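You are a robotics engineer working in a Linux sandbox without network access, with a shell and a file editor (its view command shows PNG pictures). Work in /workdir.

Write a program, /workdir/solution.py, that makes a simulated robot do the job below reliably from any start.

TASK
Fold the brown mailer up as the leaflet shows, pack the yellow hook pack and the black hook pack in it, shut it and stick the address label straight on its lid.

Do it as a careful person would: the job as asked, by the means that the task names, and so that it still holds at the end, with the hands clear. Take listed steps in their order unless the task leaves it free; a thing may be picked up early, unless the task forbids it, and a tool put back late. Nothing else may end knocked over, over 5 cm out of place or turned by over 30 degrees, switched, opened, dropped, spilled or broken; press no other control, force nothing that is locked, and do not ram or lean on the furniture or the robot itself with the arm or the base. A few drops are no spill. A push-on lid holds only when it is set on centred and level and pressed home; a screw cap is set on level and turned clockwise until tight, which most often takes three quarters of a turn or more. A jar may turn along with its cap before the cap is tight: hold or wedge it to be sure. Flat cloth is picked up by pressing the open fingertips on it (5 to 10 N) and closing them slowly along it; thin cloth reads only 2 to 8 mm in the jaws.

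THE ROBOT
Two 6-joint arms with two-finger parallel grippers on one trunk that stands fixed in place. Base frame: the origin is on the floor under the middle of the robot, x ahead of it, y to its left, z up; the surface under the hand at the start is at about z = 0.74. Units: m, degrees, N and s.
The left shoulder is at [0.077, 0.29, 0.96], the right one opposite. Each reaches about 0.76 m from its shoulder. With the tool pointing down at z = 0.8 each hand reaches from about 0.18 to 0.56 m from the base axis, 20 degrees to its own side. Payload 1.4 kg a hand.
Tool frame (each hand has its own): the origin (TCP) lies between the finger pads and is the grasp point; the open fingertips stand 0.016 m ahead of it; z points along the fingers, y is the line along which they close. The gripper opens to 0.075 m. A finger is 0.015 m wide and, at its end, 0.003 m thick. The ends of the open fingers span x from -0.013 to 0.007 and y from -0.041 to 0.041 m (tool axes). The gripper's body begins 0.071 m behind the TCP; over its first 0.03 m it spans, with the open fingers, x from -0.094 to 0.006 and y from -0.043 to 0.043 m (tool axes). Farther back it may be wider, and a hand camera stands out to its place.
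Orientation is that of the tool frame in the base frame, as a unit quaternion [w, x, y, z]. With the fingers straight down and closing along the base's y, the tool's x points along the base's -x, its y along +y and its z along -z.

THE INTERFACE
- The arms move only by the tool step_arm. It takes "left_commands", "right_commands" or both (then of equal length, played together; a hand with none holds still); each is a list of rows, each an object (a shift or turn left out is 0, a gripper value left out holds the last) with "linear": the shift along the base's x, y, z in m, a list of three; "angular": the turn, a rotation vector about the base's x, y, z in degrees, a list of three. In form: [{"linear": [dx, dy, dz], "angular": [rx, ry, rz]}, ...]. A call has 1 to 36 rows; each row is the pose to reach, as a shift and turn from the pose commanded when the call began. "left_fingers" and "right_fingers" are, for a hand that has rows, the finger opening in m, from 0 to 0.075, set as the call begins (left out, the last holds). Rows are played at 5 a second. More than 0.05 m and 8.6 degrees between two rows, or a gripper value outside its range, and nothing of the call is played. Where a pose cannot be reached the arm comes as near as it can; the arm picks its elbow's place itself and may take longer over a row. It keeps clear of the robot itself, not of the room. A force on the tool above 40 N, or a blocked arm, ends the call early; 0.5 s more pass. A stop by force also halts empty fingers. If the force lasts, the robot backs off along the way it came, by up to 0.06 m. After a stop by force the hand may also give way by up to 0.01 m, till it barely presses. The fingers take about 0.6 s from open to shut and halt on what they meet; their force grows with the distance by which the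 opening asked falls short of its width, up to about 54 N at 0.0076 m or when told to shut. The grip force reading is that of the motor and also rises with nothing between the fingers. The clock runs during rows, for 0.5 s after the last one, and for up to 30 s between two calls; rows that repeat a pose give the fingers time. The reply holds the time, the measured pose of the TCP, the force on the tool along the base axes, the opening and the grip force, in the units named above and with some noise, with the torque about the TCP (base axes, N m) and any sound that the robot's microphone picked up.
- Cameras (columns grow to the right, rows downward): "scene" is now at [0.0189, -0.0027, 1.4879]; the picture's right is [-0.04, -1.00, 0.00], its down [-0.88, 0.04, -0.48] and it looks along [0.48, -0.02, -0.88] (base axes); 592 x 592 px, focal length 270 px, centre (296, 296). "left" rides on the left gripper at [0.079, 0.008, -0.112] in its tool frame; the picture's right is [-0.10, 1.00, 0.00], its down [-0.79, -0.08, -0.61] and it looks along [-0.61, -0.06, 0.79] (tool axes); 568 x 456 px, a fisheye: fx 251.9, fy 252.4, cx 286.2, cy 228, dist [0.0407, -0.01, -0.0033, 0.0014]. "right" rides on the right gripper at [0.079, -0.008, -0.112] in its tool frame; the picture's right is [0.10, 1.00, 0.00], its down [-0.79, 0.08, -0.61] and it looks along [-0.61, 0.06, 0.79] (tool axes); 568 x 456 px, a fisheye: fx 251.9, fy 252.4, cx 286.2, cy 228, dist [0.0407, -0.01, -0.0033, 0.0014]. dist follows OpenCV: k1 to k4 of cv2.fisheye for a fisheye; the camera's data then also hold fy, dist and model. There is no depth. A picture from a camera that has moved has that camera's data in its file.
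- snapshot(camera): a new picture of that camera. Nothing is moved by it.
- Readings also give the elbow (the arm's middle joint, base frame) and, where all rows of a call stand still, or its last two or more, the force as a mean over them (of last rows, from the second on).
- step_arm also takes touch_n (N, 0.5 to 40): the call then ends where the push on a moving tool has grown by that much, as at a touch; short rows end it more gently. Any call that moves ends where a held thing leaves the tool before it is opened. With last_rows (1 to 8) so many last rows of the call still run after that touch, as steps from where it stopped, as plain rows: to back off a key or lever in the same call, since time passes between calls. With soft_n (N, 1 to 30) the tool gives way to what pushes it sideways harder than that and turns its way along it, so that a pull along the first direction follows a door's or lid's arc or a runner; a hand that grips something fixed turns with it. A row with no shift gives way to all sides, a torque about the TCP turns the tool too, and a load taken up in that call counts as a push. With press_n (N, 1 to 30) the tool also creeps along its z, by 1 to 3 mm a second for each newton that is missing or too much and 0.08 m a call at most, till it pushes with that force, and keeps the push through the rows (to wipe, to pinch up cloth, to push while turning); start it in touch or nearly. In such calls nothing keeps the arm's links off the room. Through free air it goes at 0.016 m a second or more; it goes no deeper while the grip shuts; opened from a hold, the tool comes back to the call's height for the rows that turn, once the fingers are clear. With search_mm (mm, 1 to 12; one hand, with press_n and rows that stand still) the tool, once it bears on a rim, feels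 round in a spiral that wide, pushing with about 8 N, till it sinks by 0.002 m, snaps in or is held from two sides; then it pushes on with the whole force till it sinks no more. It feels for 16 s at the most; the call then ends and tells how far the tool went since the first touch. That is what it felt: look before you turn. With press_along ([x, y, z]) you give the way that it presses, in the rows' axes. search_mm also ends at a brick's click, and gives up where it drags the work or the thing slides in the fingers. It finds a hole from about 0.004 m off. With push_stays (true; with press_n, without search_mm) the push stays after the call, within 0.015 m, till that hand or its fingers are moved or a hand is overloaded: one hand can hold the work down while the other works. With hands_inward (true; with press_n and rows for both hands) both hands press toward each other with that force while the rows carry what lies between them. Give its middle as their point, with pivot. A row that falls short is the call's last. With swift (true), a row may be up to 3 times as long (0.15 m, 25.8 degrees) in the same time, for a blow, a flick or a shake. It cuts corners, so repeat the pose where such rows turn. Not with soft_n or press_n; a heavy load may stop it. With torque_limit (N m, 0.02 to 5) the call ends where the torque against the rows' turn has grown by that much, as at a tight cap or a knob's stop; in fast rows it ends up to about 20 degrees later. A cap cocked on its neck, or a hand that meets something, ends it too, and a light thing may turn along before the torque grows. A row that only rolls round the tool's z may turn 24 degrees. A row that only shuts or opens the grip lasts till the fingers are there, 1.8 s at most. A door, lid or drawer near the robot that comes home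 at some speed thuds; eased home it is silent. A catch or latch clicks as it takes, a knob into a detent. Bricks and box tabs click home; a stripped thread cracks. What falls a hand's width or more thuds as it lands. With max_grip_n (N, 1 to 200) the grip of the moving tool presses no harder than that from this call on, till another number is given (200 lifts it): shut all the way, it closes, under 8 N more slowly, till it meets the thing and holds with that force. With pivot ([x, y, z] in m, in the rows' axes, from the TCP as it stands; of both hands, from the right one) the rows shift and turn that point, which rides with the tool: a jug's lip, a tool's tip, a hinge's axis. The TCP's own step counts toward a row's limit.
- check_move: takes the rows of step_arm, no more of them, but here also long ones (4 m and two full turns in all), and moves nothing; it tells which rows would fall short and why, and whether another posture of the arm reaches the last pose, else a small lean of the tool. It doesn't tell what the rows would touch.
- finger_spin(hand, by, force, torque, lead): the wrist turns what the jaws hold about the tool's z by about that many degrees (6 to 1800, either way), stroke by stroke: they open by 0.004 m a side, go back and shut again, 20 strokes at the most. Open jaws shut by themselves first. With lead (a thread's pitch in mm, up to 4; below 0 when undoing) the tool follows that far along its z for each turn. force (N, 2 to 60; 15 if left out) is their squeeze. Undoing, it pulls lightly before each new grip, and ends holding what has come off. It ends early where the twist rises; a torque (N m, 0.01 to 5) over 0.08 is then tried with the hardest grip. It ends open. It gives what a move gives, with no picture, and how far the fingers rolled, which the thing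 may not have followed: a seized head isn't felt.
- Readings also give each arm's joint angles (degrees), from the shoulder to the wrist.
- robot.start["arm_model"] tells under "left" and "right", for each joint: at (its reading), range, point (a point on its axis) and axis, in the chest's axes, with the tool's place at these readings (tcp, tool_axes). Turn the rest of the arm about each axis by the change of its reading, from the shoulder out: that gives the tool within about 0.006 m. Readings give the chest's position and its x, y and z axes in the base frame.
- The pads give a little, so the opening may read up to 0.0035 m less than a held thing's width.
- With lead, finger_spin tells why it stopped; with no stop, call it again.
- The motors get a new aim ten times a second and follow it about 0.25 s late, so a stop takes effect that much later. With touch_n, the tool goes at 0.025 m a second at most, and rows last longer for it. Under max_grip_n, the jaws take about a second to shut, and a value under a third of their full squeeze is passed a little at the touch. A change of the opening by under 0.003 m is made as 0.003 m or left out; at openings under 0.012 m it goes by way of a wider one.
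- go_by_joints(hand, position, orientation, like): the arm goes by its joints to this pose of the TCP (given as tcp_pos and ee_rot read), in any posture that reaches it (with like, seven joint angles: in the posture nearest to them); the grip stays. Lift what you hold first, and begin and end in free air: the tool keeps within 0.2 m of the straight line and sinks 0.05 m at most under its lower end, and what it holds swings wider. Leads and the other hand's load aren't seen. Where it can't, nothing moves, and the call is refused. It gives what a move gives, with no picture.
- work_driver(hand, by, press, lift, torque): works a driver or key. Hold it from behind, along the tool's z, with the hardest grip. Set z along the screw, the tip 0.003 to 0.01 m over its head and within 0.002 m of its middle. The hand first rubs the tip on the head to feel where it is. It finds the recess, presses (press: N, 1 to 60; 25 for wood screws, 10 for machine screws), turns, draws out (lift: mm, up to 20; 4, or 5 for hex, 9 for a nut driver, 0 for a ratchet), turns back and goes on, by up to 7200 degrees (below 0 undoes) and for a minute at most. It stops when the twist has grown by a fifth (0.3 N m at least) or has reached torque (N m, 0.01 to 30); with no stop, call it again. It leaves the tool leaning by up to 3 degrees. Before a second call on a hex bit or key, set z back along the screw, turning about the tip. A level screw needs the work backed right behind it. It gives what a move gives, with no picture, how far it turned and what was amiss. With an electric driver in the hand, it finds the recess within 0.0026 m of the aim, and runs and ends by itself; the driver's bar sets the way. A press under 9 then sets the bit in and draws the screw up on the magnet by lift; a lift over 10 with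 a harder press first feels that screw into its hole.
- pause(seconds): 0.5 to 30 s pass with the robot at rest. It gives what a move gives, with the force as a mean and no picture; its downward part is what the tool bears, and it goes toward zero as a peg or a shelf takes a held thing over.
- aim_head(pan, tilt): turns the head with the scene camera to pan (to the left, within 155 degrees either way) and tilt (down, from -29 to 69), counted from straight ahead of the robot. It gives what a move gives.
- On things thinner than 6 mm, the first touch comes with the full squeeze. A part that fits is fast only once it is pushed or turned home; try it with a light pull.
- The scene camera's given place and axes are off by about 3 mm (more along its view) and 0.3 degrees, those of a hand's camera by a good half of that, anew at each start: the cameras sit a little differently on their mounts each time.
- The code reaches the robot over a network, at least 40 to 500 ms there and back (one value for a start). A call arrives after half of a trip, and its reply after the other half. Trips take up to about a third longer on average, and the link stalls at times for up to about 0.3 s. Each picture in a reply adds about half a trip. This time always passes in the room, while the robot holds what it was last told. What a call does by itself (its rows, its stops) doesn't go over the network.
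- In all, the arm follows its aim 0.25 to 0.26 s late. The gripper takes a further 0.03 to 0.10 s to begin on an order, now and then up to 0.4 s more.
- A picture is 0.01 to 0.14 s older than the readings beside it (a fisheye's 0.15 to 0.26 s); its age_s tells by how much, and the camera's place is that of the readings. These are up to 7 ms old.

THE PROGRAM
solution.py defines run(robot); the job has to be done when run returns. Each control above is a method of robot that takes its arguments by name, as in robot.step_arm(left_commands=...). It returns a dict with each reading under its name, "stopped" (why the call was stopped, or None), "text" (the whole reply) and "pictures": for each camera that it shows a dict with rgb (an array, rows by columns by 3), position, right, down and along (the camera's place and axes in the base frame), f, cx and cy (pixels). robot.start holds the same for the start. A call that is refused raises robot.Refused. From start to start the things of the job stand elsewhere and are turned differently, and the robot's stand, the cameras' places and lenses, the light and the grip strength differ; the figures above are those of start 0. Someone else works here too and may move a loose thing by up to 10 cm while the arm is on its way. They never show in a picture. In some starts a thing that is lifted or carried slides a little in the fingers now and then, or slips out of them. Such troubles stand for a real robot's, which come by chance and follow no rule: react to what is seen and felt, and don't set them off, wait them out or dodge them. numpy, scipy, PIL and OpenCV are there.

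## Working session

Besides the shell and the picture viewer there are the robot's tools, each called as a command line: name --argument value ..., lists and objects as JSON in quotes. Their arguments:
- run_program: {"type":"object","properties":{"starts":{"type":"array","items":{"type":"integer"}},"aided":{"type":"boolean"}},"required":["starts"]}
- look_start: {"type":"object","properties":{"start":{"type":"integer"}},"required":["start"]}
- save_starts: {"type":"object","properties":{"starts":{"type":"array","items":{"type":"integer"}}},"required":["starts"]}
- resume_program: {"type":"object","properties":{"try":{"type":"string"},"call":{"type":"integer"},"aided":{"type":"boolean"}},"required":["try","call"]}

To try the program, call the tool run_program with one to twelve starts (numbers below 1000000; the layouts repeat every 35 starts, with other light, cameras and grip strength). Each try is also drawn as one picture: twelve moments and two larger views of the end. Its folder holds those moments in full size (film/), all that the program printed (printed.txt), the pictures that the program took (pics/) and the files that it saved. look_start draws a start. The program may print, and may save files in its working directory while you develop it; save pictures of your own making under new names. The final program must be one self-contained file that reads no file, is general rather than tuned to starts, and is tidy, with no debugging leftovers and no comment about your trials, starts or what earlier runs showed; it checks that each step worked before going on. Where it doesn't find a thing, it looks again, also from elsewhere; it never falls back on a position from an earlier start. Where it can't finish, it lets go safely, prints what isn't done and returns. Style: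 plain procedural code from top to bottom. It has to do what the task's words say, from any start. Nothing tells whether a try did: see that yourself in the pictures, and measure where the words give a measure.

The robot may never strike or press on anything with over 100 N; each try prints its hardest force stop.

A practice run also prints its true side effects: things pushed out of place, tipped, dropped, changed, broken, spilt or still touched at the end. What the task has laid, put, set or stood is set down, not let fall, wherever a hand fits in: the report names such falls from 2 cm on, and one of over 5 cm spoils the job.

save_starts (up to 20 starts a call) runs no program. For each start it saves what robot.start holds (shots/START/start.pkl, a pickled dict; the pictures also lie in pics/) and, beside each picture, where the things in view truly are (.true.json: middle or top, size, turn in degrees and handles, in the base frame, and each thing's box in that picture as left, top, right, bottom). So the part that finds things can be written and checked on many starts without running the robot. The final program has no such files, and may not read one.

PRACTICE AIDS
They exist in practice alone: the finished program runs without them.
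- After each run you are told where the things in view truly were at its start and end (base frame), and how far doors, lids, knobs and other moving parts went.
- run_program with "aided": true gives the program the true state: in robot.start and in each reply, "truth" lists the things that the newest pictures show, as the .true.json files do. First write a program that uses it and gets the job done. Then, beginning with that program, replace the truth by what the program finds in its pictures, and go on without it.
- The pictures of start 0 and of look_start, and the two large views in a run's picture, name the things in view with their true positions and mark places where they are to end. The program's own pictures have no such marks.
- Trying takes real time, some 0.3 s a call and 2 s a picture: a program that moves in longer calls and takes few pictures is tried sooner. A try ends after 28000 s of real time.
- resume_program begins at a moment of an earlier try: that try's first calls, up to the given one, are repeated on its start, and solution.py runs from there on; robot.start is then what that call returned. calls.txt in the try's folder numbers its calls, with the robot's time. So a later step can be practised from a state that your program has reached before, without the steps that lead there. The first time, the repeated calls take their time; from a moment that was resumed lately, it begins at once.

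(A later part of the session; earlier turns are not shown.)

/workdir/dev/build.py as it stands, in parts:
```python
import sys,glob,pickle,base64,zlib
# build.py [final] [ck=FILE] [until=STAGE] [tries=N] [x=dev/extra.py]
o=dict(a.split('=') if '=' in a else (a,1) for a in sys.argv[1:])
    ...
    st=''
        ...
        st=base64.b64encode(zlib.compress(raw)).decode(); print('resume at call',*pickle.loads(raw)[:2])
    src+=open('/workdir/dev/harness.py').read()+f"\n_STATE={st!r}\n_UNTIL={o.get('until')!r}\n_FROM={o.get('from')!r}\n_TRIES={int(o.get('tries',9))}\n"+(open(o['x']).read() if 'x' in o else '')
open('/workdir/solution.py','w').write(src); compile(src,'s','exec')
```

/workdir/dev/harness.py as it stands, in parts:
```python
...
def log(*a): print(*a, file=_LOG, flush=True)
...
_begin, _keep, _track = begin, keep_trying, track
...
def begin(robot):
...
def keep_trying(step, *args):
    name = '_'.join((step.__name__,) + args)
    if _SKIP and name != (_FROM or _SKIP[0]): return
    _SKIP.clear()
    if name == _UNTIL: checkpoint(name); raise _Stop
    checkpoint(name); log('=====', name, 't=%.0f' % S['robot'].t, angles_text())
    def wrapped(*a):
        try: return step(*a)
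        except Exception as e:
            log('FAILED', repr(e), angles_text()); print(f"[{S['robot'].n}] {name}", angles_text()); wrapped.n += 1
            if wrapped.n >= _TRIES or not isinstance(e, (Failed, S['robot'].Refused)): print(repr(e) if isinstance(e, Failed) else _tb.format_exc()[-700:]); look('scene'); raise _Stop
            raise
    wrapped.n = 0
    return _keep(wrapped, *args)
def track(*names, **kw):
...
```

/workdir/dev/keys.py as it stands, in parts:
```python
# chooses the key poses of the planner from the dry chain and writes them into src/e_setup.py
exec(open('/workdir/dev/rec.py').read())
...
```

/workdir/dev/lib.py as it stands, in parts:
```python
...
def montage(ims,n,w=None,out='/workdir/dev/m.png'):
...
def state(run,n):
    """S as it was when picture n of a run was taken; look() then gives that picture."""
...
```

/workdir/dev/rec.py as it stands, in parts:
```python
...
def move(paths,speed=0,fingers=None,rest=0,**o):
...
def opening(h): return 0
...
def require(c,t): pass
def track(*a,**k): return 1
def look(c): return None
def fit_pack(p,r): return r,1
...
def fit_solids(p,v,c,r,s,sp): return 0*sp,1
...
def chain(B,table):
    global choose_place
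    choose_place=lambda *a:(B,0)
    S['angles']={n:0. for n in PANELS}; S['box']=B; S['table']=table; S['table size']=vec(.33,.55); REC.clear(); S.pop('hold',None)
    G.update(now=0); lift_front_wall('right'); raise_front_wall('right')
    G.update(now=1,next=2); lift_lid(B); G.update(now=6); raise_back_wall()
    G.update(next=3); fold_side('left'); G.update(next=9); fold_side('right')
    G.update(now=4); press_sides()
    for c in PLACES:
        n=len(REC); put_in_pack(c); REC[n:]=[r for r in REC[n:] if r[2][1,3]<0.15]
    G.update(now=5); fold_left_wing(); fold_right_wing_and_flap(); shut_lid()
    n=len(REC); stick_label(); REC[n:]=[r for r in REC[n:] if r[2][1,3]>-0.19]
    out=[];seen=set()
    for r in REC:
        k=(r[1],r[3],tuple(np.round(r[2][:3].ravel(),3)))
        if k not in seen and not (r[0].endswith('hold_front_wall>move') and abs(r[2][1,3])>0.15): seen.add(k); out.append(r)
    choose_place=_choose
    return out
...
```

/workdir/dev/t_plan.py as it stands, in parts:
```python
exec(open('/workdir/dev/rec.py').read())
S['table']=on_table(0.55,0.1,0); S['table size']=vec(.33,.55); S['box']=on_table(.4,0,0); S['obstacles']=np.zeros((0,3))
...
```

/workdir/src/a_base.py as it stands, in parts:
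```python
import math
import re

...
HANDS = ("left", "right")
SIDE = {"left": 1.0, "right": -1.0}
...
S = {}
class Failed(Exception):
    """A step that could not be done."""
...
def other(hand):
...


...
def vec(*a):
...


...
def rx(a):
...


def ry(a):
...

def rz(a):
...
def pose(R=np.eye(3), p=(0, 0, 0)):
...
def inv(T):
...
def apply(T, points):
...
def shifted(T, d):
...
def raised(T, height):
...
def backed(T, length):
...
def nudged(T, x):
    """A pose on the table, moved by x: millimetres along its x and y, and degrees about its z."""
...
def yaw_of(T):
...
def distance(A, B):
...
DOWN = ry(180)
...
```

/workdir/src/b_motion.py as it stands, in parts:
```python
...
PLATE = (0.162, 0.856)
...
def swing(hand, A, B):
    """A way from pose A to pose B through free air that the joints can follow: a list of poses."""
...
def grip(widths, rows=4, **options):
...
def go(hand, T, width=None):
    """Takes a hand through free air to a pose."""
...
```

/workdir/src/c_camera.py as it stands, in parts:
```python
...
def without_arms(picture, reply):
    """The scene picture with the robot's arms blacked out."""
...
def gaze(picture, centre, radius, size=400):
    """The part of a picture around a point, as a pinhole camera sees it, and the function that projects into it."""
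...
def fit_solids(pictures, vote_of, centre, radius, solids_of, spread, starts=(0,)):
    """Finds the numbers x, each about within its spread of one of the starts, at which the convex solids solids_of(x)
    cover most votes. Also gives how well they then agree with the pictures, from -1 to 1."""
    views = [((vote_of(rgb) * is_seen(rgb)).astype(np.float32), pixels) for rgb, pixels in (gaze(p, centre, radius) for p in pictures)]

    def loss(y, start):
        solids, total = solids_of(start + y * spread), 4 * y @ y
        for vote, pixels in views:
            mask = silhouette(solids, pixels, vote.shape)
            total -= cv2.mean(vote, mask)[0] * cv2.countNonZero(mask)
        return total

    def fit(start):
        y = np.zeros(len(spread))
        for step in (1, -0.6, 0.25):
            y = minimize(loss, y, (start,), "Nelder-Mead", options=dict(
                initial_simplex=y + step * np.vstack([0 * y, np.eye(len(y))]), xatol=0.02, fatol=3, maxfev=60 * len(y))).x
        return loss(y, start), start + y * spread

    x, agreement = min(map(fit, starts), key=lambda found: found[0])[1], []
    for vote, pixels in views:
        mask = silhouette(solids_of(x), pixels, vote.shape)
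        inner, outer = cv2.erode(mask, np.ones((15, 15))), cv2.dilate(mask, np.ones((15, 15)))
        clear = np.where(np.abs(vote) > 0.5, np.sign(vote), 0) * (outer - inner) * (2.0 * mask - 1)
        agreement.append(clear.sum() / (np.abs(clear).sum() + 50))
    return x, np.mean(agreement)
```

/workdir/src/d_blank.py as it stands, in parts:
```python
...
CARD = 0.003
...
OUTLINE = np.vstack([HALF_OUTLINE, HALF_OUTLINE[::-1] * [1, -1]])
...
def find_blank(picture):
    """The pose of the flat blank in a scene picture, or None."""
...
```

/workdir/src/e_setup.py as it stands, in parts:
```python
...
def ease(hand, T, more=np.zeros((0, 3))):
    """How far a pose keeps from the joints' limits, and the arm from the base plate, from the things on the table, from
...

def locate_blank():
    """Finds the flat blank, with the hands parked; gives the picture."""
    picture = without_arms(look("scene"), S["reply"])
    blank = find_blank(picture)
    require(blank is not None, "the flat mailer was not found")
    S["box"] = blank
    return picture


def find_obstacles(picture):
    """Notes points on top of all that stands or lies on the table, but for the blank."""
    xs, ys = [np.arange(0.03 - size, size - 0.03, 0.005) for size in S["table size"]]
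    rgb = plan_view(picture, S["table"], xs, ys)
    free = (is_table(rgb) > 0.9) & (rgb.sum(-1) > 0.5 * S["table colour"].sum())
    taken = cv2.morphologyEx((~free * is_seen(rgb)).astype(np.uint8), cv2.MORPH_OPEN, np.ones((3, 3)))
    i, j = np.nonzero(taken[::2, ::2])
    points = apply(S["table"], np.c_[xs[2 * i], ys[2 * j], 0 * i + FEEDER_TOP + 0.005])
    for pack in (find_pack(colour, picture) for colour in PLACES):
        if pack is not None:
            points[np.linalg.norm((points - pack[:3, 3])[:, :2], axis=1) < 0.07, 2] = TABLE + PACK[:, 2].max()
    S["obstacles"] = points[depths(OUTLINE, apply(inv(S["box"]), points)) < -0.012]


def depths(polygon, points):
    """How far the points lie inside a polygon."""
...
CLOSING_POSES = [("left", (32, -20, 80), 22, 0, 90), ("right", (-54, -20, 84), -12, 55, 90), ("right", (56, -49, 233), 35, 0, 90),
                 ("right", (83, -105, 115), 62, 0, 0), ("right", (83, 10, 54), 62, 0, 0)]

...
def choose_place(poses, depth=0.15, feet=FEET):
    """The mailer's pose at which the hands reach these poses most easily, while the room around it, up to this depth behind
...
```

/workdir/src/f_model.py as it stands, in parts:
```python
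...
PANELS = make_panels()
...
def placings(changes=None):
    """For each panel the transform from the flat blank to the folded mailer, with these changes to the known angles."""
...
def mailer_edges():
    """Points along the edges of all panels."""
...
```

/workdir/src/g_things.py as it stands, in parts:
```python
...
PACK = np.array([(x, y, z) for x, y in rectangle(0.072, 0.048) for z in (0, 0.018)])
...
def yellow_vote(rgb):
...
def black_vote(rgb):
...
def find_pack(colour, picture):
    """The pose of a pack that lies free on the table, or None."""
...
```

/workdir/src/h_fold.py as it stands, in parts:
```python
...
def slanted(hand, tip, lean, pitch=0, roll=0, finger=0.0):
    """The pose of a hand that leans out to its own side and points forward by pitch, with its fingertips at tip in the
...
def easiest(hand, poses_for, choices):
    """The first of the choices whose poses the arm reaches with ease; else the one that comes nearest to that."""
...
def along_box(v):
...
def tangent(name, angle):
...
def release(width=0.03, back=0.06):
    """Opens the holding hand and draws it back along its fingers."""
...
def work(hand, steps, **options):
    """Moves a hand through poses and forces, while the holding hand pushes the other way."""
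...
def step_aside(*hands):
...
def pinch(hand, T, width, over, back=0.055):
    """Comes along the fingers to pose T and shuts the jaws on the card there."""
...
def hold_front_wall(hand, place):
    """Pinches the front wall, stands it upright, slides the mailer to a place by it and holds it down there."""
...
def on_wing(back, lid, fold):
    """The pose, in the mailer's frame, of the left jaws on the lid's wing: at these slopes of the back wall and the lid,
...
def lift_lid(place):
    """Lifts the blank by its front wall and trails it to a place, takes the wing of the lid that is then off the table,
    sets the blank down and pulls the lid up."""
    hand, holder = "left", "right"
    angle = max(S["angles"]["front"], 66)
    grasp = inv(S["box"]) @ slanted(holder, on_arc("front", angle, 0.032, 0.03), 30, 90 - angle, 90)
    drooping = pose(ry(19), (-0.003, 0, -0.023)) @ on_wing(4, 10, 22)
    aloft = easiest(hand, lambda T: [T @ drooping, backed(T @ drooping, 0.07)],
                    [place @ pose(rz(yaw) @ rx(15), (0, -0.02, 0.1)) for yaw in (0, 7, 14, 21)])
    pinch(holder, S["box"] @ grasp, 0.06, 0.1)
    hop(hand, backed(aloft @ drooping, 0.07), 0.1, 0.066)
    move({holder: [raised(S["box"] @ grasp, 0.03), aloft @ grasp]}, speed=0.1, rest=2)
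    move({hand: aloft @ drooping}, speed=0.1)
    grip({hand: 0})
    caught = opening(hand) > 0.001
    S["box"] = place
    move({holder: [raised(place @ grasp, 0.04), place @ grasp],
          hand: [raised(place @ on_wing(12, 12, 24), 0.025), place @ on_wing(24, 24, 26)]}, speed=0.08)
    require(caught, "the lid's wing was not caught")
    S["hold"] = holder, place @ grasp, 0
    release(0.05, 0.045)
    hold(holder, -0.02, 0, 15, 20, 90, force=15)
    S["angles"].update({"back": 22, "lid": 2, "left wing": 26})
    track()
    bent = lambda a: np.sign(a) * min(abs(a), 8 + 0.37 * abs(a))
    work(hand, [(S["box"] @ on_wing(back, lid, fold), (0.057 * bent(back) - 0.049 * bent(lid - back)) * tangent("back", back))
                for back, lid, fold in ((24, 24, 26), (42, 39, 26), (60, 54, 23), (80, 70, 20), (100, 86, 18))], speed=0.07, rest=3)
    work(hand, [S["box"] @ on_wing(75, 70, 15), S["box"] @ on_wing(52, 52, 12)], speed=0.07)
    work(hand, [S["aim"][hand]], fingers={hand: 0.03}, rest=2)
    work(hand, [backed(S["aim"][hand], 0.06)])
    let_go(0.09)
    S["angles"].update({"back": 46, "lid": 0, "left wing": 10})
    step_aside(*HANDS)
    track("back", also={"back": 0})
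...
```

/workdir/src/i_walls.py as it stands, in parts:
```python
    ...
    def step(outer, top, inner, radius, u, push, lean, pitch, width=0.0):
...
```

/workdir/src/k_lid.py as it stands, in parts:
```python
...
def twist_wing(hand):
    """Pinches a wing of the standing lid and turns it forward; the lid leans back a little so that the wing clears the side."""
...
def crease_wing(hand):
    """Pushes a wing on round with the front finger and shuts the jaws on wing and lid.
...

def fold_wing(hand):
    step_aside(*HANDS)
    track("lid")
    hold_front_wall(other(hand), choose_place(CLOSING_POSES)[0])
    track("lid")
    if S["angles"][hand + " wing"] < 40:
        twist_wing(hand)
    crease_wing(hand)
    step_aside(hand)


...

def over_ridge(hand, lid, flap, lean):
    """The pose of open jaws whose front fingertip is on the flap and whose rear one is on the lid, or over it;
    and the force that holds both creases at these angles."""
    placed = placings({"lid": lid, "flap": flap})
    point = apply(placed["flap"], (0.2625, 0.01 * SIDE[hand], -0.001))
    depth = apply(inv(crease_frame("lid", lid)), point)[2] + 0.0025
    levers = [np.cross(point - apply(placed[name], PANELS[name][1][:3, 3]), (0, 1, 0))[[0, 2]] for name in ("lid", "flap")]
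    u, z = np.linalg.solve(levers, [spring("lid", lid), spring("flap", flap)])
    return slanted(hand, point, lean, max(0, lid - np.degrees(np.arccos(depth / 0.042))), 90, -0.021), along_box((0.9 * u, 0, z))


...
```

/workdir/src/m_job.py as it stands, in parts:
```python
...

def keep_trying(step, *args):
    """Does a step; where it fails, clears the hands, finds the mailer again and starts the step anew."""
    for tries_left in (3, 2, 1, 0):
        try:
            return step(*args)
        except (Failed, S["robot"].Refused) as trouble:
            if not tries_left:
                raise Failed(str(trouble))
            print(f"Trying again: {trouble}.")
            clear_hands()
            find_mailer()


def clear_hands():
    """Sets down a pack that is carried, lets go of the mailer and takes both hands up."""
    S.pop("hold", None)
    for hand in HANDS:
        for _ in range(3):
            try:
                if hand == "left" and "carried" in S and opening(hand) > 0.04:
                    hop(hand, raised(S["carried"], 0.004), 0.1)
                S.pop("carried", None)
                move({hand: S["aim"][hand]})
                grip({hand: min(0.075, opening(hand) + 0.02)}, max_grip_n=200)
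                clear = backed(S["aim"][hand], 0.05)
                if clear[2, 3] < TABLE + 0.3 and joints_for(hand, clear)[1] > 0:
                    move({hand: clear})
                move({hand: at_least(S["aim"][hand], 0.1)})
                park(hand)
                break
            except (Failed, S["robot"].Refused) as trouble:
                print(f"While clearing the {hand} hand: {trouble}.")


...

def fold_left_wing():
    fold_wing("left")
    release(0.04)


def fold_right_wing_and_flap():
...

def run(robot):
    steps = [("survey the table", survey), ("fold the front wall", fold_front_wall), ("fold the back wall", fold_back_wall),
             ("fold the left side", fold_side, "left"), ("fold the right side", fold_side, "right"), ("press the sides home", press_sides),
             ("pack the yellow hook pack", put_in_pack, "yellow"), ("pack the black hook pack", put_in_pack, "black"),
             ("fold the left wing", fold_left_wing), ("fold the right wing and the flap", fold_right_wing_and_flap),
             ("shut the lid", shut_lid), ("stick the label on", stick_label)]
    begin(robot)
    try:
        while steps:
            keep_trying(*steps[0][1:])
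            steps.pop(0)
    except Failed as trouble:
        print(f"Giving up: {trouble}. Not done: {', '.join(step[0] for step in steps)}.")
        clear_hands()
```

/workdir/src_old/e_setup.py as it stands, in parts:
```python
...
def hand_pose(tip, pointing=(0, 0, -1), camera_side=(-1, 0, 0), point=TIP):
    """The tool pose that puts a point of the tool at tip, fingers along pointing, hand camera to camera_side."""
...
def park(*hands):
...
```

```bash
cd /workdir && python3 - <<'E'
import re
def sub(f,a,b):
    s=open(f).read(); assert a in s,(f,a); open(f,'w').write(s.replace(a,b))
def cut(f,a,b,new):
    s=open(f).read(); i=s.index(a); j=s.index(b,i) if b else len(s); open(f,'w').write(s[:i]+new+s[j:])
sub('src/a_base.py','import math\n','import itertools\nimport math\n')
sub('src/e_setup.py','''("right", (83, 10, 54), 62, 0, 0)]''','''("right", (83, 10, 54), 62, 0, 0), ("left", (71, 146, 144), 60, 0, 90)]''')
sub('src/c_camera.py','''    x, agreement = min(map(fit, starts), key=lambda found: found[0])[1], []
''','''    likeliest = sorted(starts, key=lambda start: loss(0 * spread, start))[:3]
    x, agreement = min(map(fit, likeliest), key=lambda found: found[0])[1], []
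''')
cut('src/f_model.py','def track(',None,'''def track(*names, also=None, cameras=(), within=0):
    """Measures anew where the mailer stands, and the angles of the named creases, which may also be these others.
    within: how far (mm) it may have been moved. Gives how well the pictures agree."""
    pictures = [look(camera) for camera in ("scene", *cameras)]

    def solids_of(x):
        box, placed = nudged(S["box"], x), placings({n: S["angles"][n] + a for n, a in zip(names, x[3:])})
        return [apply(box @ placed[n], corners) for n, (_, _, corners) in PANELS.items()]

    for reach in (within, 0, 0):
        folds = [np.zeros(len(names))] + ([[also[n] - S["angles"][n] if n in also else 0 for n in names]] if also else [])
        steps = range(-reach, reach + 1, 24)
        starts = [np.r_[u, v, yaw, fold] for u, v, yaw, fold in itertools.product(steps, steps, range(-reach // 3, reach // 3 + 1, 10), folds)]
        points = np.vstack([solid for fold in folds for solid in solids_of(np.r_[0, 0, 0, fold])])
        centre = (points.min(0) + points.max(0)) / 2
        radius = np.linalg.norm(points - centre, axis=1).max() + 0.05 + reach / 1000
        x, agreement = fit_solids(pictures, card_vote, centre, radius, solids_of, vec(10, 10, 4, *[12] * len(names)), starts)
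        S["box"] = nudged(S["box"], x)
        S["angles"].update({n: S["angles"][n] + a for n, a in zip(names, x[3:])})
        if not reach and np.hypot(x[0], x[1]) < 25 and agreement > 0.7:
            break
    return agreement


def find_mailer():
    """Finds the mailer again after a step has failed, also where it has been moved."""
    park(*HANDS)
    if S["angles"]["front"] < 10:
        locate_blank()
    require(track("front", "back", "lid", within=120) > 0.6, "the mailer was not found again")
''')
cut('src/e_setup.py','def locate_blank','def find_obstacles','''def locate_blank():
    """Finds the flat blank, with the hands parked, turning the head if need be; gives the picture."""
    for pan, tilt in ((None, None), (20, 55), (-15, 55), (0, 62)):
        if pan is not None:
            S["reply"] = S["robot"].aim_head(pan=pan, tilt=tilt)
        picture = without_arms(look("scene"), S["reply"])
        blank = find_blank(picture)
        if blank is not None:
            S["box"] = blank
            return picture
    raise Failed("the flat mailer was not found")


''')
sub('src/e_setup.py','''S["obstacles"] = points[depths(OUTLINE, apply(inv(S["box"]), points)) < -0.012]''','''S["obstacles"] = points[(depths(OUTLINE, apply(inv(S["box"]), points)) < -0.012) & (points[:, 0] > PLATE[0] + 0.05)]''')
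sub('src/h_fold.py','''    drooping = pose(ry(19), (-0.003, 0, -0.023)) @ on_wing(4, 10, 22)
''','''    bent = max(0, S["angles"]["back"] - 4)
    drooping = pose(ry(19), (-0.003, 0, -0.023)) @ on_wing(4 + bent, 10 + bent, 22)
''')
sub('src/h_fold.py','''    bent = lambda a: np.sign(a) * min(abs(a), 8 + 0.37 * abs(a))
    work(hand, [(S["box"] @ on_wing(back, lid, fold), (0.057 * bent(back) - 0.049 * bent(lid - back)) * tangent("back", back))''','''    strain = lambda a: np.sign(a) * min(abs(a), 8 + 0.37 * abs(a))
    work(hand, [(S["box"] @ on_wing(back, lid, fold), (0.057 * strain(back) - 0.049 * strain(lid - back)) * tangent("back", back))''')
cut('src/k_lid.py','def fold_wing','def over_ridge','''def take_hold(hand):
    """Holds the mailer by its front wall, at the place for work on its lid."""
    step_aside(*HANDS)
    track("lid")
    hold_front_wall(hand, choose_place(CLOSING_POSES)[0])
    track("lid")


def fold_wing(hand):
    take_hold(other(hand))
    if S["angles"][hand + " wing"] < 40:
        twist_wing(hand)
    crease_wing(hand)
    step_aside(hand)
    release(0.04)


def fold_flap():
    """Pinches the tuck flap and bends it forward, leaning the lid back to get further."""
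    hand = "right"
    take_hold(other(hand))
    start = S["angles"]["lid"]

    def at(lean, flap, lid):
        point = apply(placings({"lid": lid, "flap": flap})["flap"], (0.2475, 0.02 * SIDE[hand], CARD / 2))
        return slanted(hand, point, lean, flap + lid + S["angles"]["back"] - 90, 90)

    lean = easiest(hand, lambda lean: [backed(at(lean, 0, start), 0.05), at(lean, 100, -28)], (35, 42, 49, 56, 63))
    pinch(hand, at(lean, 0, start), 0.06, 0.22, back=0.05)
    work(hand, [at(lean, flap, -0.28 * flap) for flap in (20, 40, 60, 80, 100)], speed=0.08, rest=6)
    work(hand, [at(lean, 80, -12), at(lean, 58, 8), at(lean, 56, 0)], speed=0.08)
    work(hand, [at(lean, 56, 0)], fingers={hand: 0.04}, rest=2)
    work(hand, [backed(at(lean, 56, 0), 0.06)])
    S["angles"].update(flap=55, lid=0)
    release(0.04)
    step_aside(*HANDS)
    track("lid", "flap", also={"flap": 0})
    require(S["angles"]["flap"] > 25, "the tuck flap did not stay bent")


''')
cut('src/m_job.py','def keep_trying','def clear_hands','''def keep_trying(step, *args):
    """Does a step; where it fails, clears the hands, finds the mailer again and starts the step anew."""
    for attempt in range(4):
        try:
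            if attempt:
                clear_hands()
            if attempt and step is not survey:
                find_mailer()
            return step(*args)
        except (Failed, S["robot"].Refused) as trouble:
            print(f"Setback: {trouble}.")
    raise Failed


''')
cut('src/m_job.py','def fold_left_wing',None,'''def run(robot):
    steps = [("survey the table", survey), ("fold the front wall", fold_front_wall), ("fold the back wall", fold_back_wall),
             ("fold the left side", fold_side, "left"), ("fold the right side", fold_side, "right"), ("press the sides home", press_sides),
             ("pack the yellow hook pack", put_in_pack, "yellow"), ("pack the black hook pack", put_in_pack, "black"),
             ("fold the left wing", fold_wing, "left"), ("fold the right wing", fold_wing, "right"), ("fold the tuck flap", fold_flap),
             ("shut the lid", shut_lid), ("stick the label on", stick_label)]
    begin(robot)
    try:
        while steps:
            keep_trying(*steps[0][1:])
            steps.pop(0)
    except Failed:
        print(f"Giving up. Not done: {', '.join(step[0] for step in steps)}.")
    clear_hands()
''')
sub('dev/rec.py','fold_left_wing(); fold_right_wing_and_flap()',"fold_wing('left'); fold_wing('right'); fold_flap()")
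sub('dev/harness.py',"    return _keep(wrapped, *args)","    return _keep(survey if step is survey else wrapped, *args)")
E
ls runs/08[2-9]_start0/ck_* runs/09[0-3]_start0/ck_* 2>/dev/null | head -20; grep -n "PIC" runs/082_start0/log.txt | tail -8
```

```text
runs/082_start0/ck_181_press_sides.pkl
runs/082_start0/ck_189_put_in_pack_yellow.pkl
runs/082_start0/ck_200_put_in_pack_black.pkl
runs/082_start0/ck_211_fold_left_wing.pkl
runs/082_start0/ck_226_fold_right_wing_and_flap.pkl
runs/083_start0/ck_226_fold_right_wing_and_flap.pkl
runs/084_start0/ck_226_fold_right_wing_and_flap.pkl
runs/085_start0/ck_226_fold_right_wing_and_flap.pkl
runs/086_start0/ck_226_fold_right_wing_and_flap.pkl
runs/087_start0/ck_181_fold_left_wing.pkl
runs/088_start0/ck_226_fold_right_wing_and_flap.pkl
runs/089_start0/ck_211_fold_left_wing.pkl
runs/089_start0/ck_234_fold_right_wing_and_flap.pkl
runs/089_start0/ck_267_shut_lid.pkl
runs/089_start0/ck_274_stick_label.pkl
runs/090_start0/ck_267_shut_lid.pkl
runs/091_start0/ck_267_shut_lid.pkl
runs/092_start0/ck_267_shut_lid.pkl
runs/092_start0/ck_301_stick_label.pkl
runs/093_start0/ck_301_stick_label.pkl
25:202 put_in_pack>seek PIC scene
26:203 track>track PIC scene
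29:205 put_in_pack PIC left
38:213 track>track PIC scene
43:217 track>track PIC scene
56:228 track>track PIC scene
61:232 track>track PIC scene
70:239  PIC scene
```

```bash
cd /workdir && cat > src/j_packs.py <<'E'


# ---------------------------------------------------------------- packing

PACK_GRASP = hand_pose((0.003, 0, 0.0065), ry(-41) @ (0, 0, -1), ry(-41) @ (-1, 0, 0))
PACK_VOTES = {"yellow": yellow_vote, "black": black_vote}


def seek(what, find, hand):
    """Looks for a thing with the scene camera and a hand's camera, from one lookout after the other."""
    for x, y in ((None, None), (0.29, 0.32), (0.42, 0.26), (0.25, 0.2)):
        park(*HANDS) if x is None else go(hand, pose(DOWN, (x, SIDE[hand] * y, 1)))
        for camera in ("scene", hand):
            found = find(without_arms(look(camera), S["reply"]) if camera == "scene" else look(camera))
            if found is not None:
                return found
    raise Failed(f"the {what} was not found")


def packed():
    """For each pack that lies in the mailer, how far it lies left of the middle."""
    park(*HANDS)
    track("lid")
    picture, floor, found = look("scene"), raised(S["box"], CARD), {}
    starts = [vec(*x) for x in itertools.product((-16, 0, 16), range(-48, 49, 16), range(0, 180, 45))]
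    for colour, vote_of in PACK_VOTES.items():
        x, agreement = fit_solids([picture], vote_of, floor[:3, 3], 0.12, lambda x: [apply(nudged(floor, x), PACK)], vec(6, 6, 10), starts)
        if agreement > 0.4 and abs(x[0]) < 35 and abs(x[1]) < 60:
            found[colour] = x[1] / 1000
    return found


def pack_grasp(hand, pack):
    """Of the two ways to take a pack by its long sides, the one that is easier to reach."""
    return max((pack @ pose(rz(a)) @ PACK_GRASP for a in (0, 180)),
               key=lambda T: min(ease(hand, U, mailer_edges()) for U in (T, raised(T, 0.09))))


def round_the_wing(hand, start, end):
    """A way for a pack from beside the mailer to above its floor that passes in front of the standing lid's wing."""
    abreast = lambda T, v: shifted(T, along_box((0, max(0, v - (inv(S["box"]) @ T)[1, 3]), 0)))
    before = shifted(end, along_box((-0.035, 0, 0)))
    return [start, abreast(start, 0.22)] + swing(hand, abreast(start, 0.22), abreast(before, 0.19)) + [before]


def carry_in(colour, v):
    """Takes a pack by its long sides and sets it down in the mailer, this far left of the middle."""
    hand = "left"
    pack = seek(colour + " pack", lambda picture: find_pack(colour, picture), hand)
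    take = pack_grasp(hand, pack)
    go(hand, raised(take, 0.09), 0.075)
    seen, agreement = fit_pack(look(hand), pack)
    require(agreement > 0.6 and distance(seen, pack) < 0.02, f"the {colour} pack is no longer where it was")
    take = seen @ inv(pack) @ take
    move({hand: [raised(take, 0.04), take]}, speed=0.08)
    grip({hand: 0}, 7, max_grip_n=10)
    require(0.042 < opening(hand) < 0.053, f"the {colour} pack was not caught")
    S["carried"] = take
    put = S["box"] @ pose(rx(9 * np.sign(v)), (0.002, v, CARD + 0.0035)) @ PACK_GRASP
    move({hand: round_the_wing(hand, raised(take, 0.09), raised(put, 0.09))}, speed=0.2, rest=1)
    require(opening(hand) > 0.04, f"the {colour} pack slipped out of the fingers")
    move({hand: [raised(put, 0.06), put, (put, (0, 0, -1.5))]}, speed=0.08, rest=1)
    move({hand: put}, fingers={hand: 0.055}, rest=3, max_grip_n=200)
    del S["carried"]
    move({hand: [raised(put, 0.05), shifted(put, along_box((-0.035, 0, 0.1)))]}, speed=0.12)


def put_in_pack(colour):
    inside = packed()
    if colour not in inside:
        carry_in(colour, 0.032 if sum(inside.values()) < 0 else -0.032)
        require(colour in packed(), f"the {colour} pack is not in the mailer")
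E
sed -i 's/for colour in PLACES/for colour in PACK_VOTES/' src/e_setup.py; sed -i 's/for c in PLACES:/for c,v in (("a",-.032),("b",.032)):/; s/put_in_pack(c)/carry_in(c,v)/' dev/rec.py
cat > dev/t_pk.py <<'E'
exec(open('/workdir/dev/lib.py').read())
park=lambda *a:0; _t=track; track=lambda *a:0; _f=fit_solids
def fit_solids(*a):
    t=time.time(); x,g=_f(*a); print('   ',x,'%.2f %.1fs'%(g,time.time()-t),end=''); return x,g
for run,n in (('082_start0',191),('082_start0',202),('082_start0',213),('094_start7',201)):
    state(run,n); print(packed())
track=_t
for run,n in (('082_start0',202),('094_start7',201)):
  for d in ((80,-50,25),(-60,70,-30)):
    state(run,n); B=S['box']; S['box']=nudged(B,d); t=time.time(); g=track('front','back','lid',within=120); E=inv(B)@S['box']; print('\n',E[:2,3]*1000,yaw_of(E),g,time.time()-t,[round(S['angles'][n]) for n in('front','back','lid')])
E
python3 dev/t_pk.py
```

```text
    [59.1 -5.9 -5.6] 0.07 0.1s    [59.1 -5.9 -5.6] 0.07 0.1s{}
    [ -1.9 -35.    0.8] 0.69 0.1s    [ 62.7 -18.3  -4.3] 0.07 0.1s{'yellow': np.float64(-0.034965477498181956)}
    [ -0.4 -38.9  -0.9] 0.60 0.1s    [ 6.9 28.9 -1.5] 0.45 0.1s{'yellow': np.float64(-0.03887697228051113), 'black': np.float64(0.028900036126767992)}
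    [65.7 -5.9  0.5] 0.07 0.1s    [65.7 -5.9  0.5] 0.07 0.1s{}
    [-56.6  83.8 -24.3   1.   -1.8   2.5] 0.97 0.9s    [-0.2 -0.4  0.1 -1.7  0.3 -0.7] 0.96 0.2s
 [-6.9  1.6] 0.7133304772289152 0.9612492258692382 1.1697337627410889 [89, 89, 2]
    [ 80.5 -32.   30.7   0.1  -1.    1.5] 0.97 1.0s    [-0.6 -0.5  0.1  1.9 -0.1 -0.2] 0.96 0.2s
 [-6.9  1.6] 0.7394820902948633 0.9620802693364047 1.2163441181182861 [92, 90, 1]
    [-50.6  78.5 -24.7  -0.   -1.8   3.4] 0.85 1.0s    [-0.8  0.2 -0.1  2.2  0.1 -0.7] 0.81 0.2s
 [0.1 0. ] 0.22878737323412396 0.8126639846073115 1.1836707592010498 [92, 88, 2]
    [ 88.1 -29.8  30.1   9.1   0.6  -0.1] 0.84 1.0s    [-0.4 -0.1  0.1  0.  -0.1 -0.2] 0.81 0.2s
 [1. 0.] 0.16582112519053765 0.8140703517587939 1.163724422454834 [99, 90, -1]
```

```bash
cd /workdir && cat > dev/t_pk2.py <<'E'
exec(open('/workdir/dev/lib.py').read())
state('082_start0',213); p=look('scene'); rgb,px=gaze(p,S['box'][:3,3],0.12)
v=lambda a:np.repeat((a[...,None]+1)*127,3,2)
montage([255*(rgb.clip(0,255)/255)**.7,v(black_vote(rgb)),v(yellow_vote(rgb))],3,300)
E
python3 dev/t_pk2.py
```

```text
(no output)
```

View /workdir/dev/m.png

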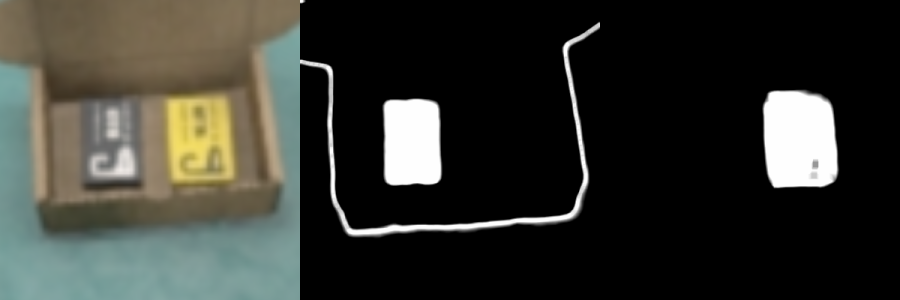

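```bash
cd /workdir && sed -i 's/agreement > 0.4 and abs(x\[0\])/agreement > 0.25 and abs(x[0])/' src/j_packs.py && python3 dev/build.py tries=3 && cat > dev/sum.sh <<'E'
#!/bin/bash
# sum.sh RUN : stages, failures and stops of all starts of a run
for d in /workdir/runs/$1_start*; do echo "== $(basename $d) $(tail -1 $d/log.txt | cut -c7-140)"; grep "^=====\|^FAILED\|!!.*\(stopped\|reach\|thud\|slid\)" $d/log.txt | grep -v "held thing" | awk '/^=====/{s=$2;next}{print "  ["s"] "$0}' | sed 's/[LR](.*| //; s/, approached as far as the arm can//; s/; the commanded.*//' | cut -c1-${2:-190} | head -${3:-8}; done
E
chmod +x dev/sum.sh
```

```text
(no output)
```

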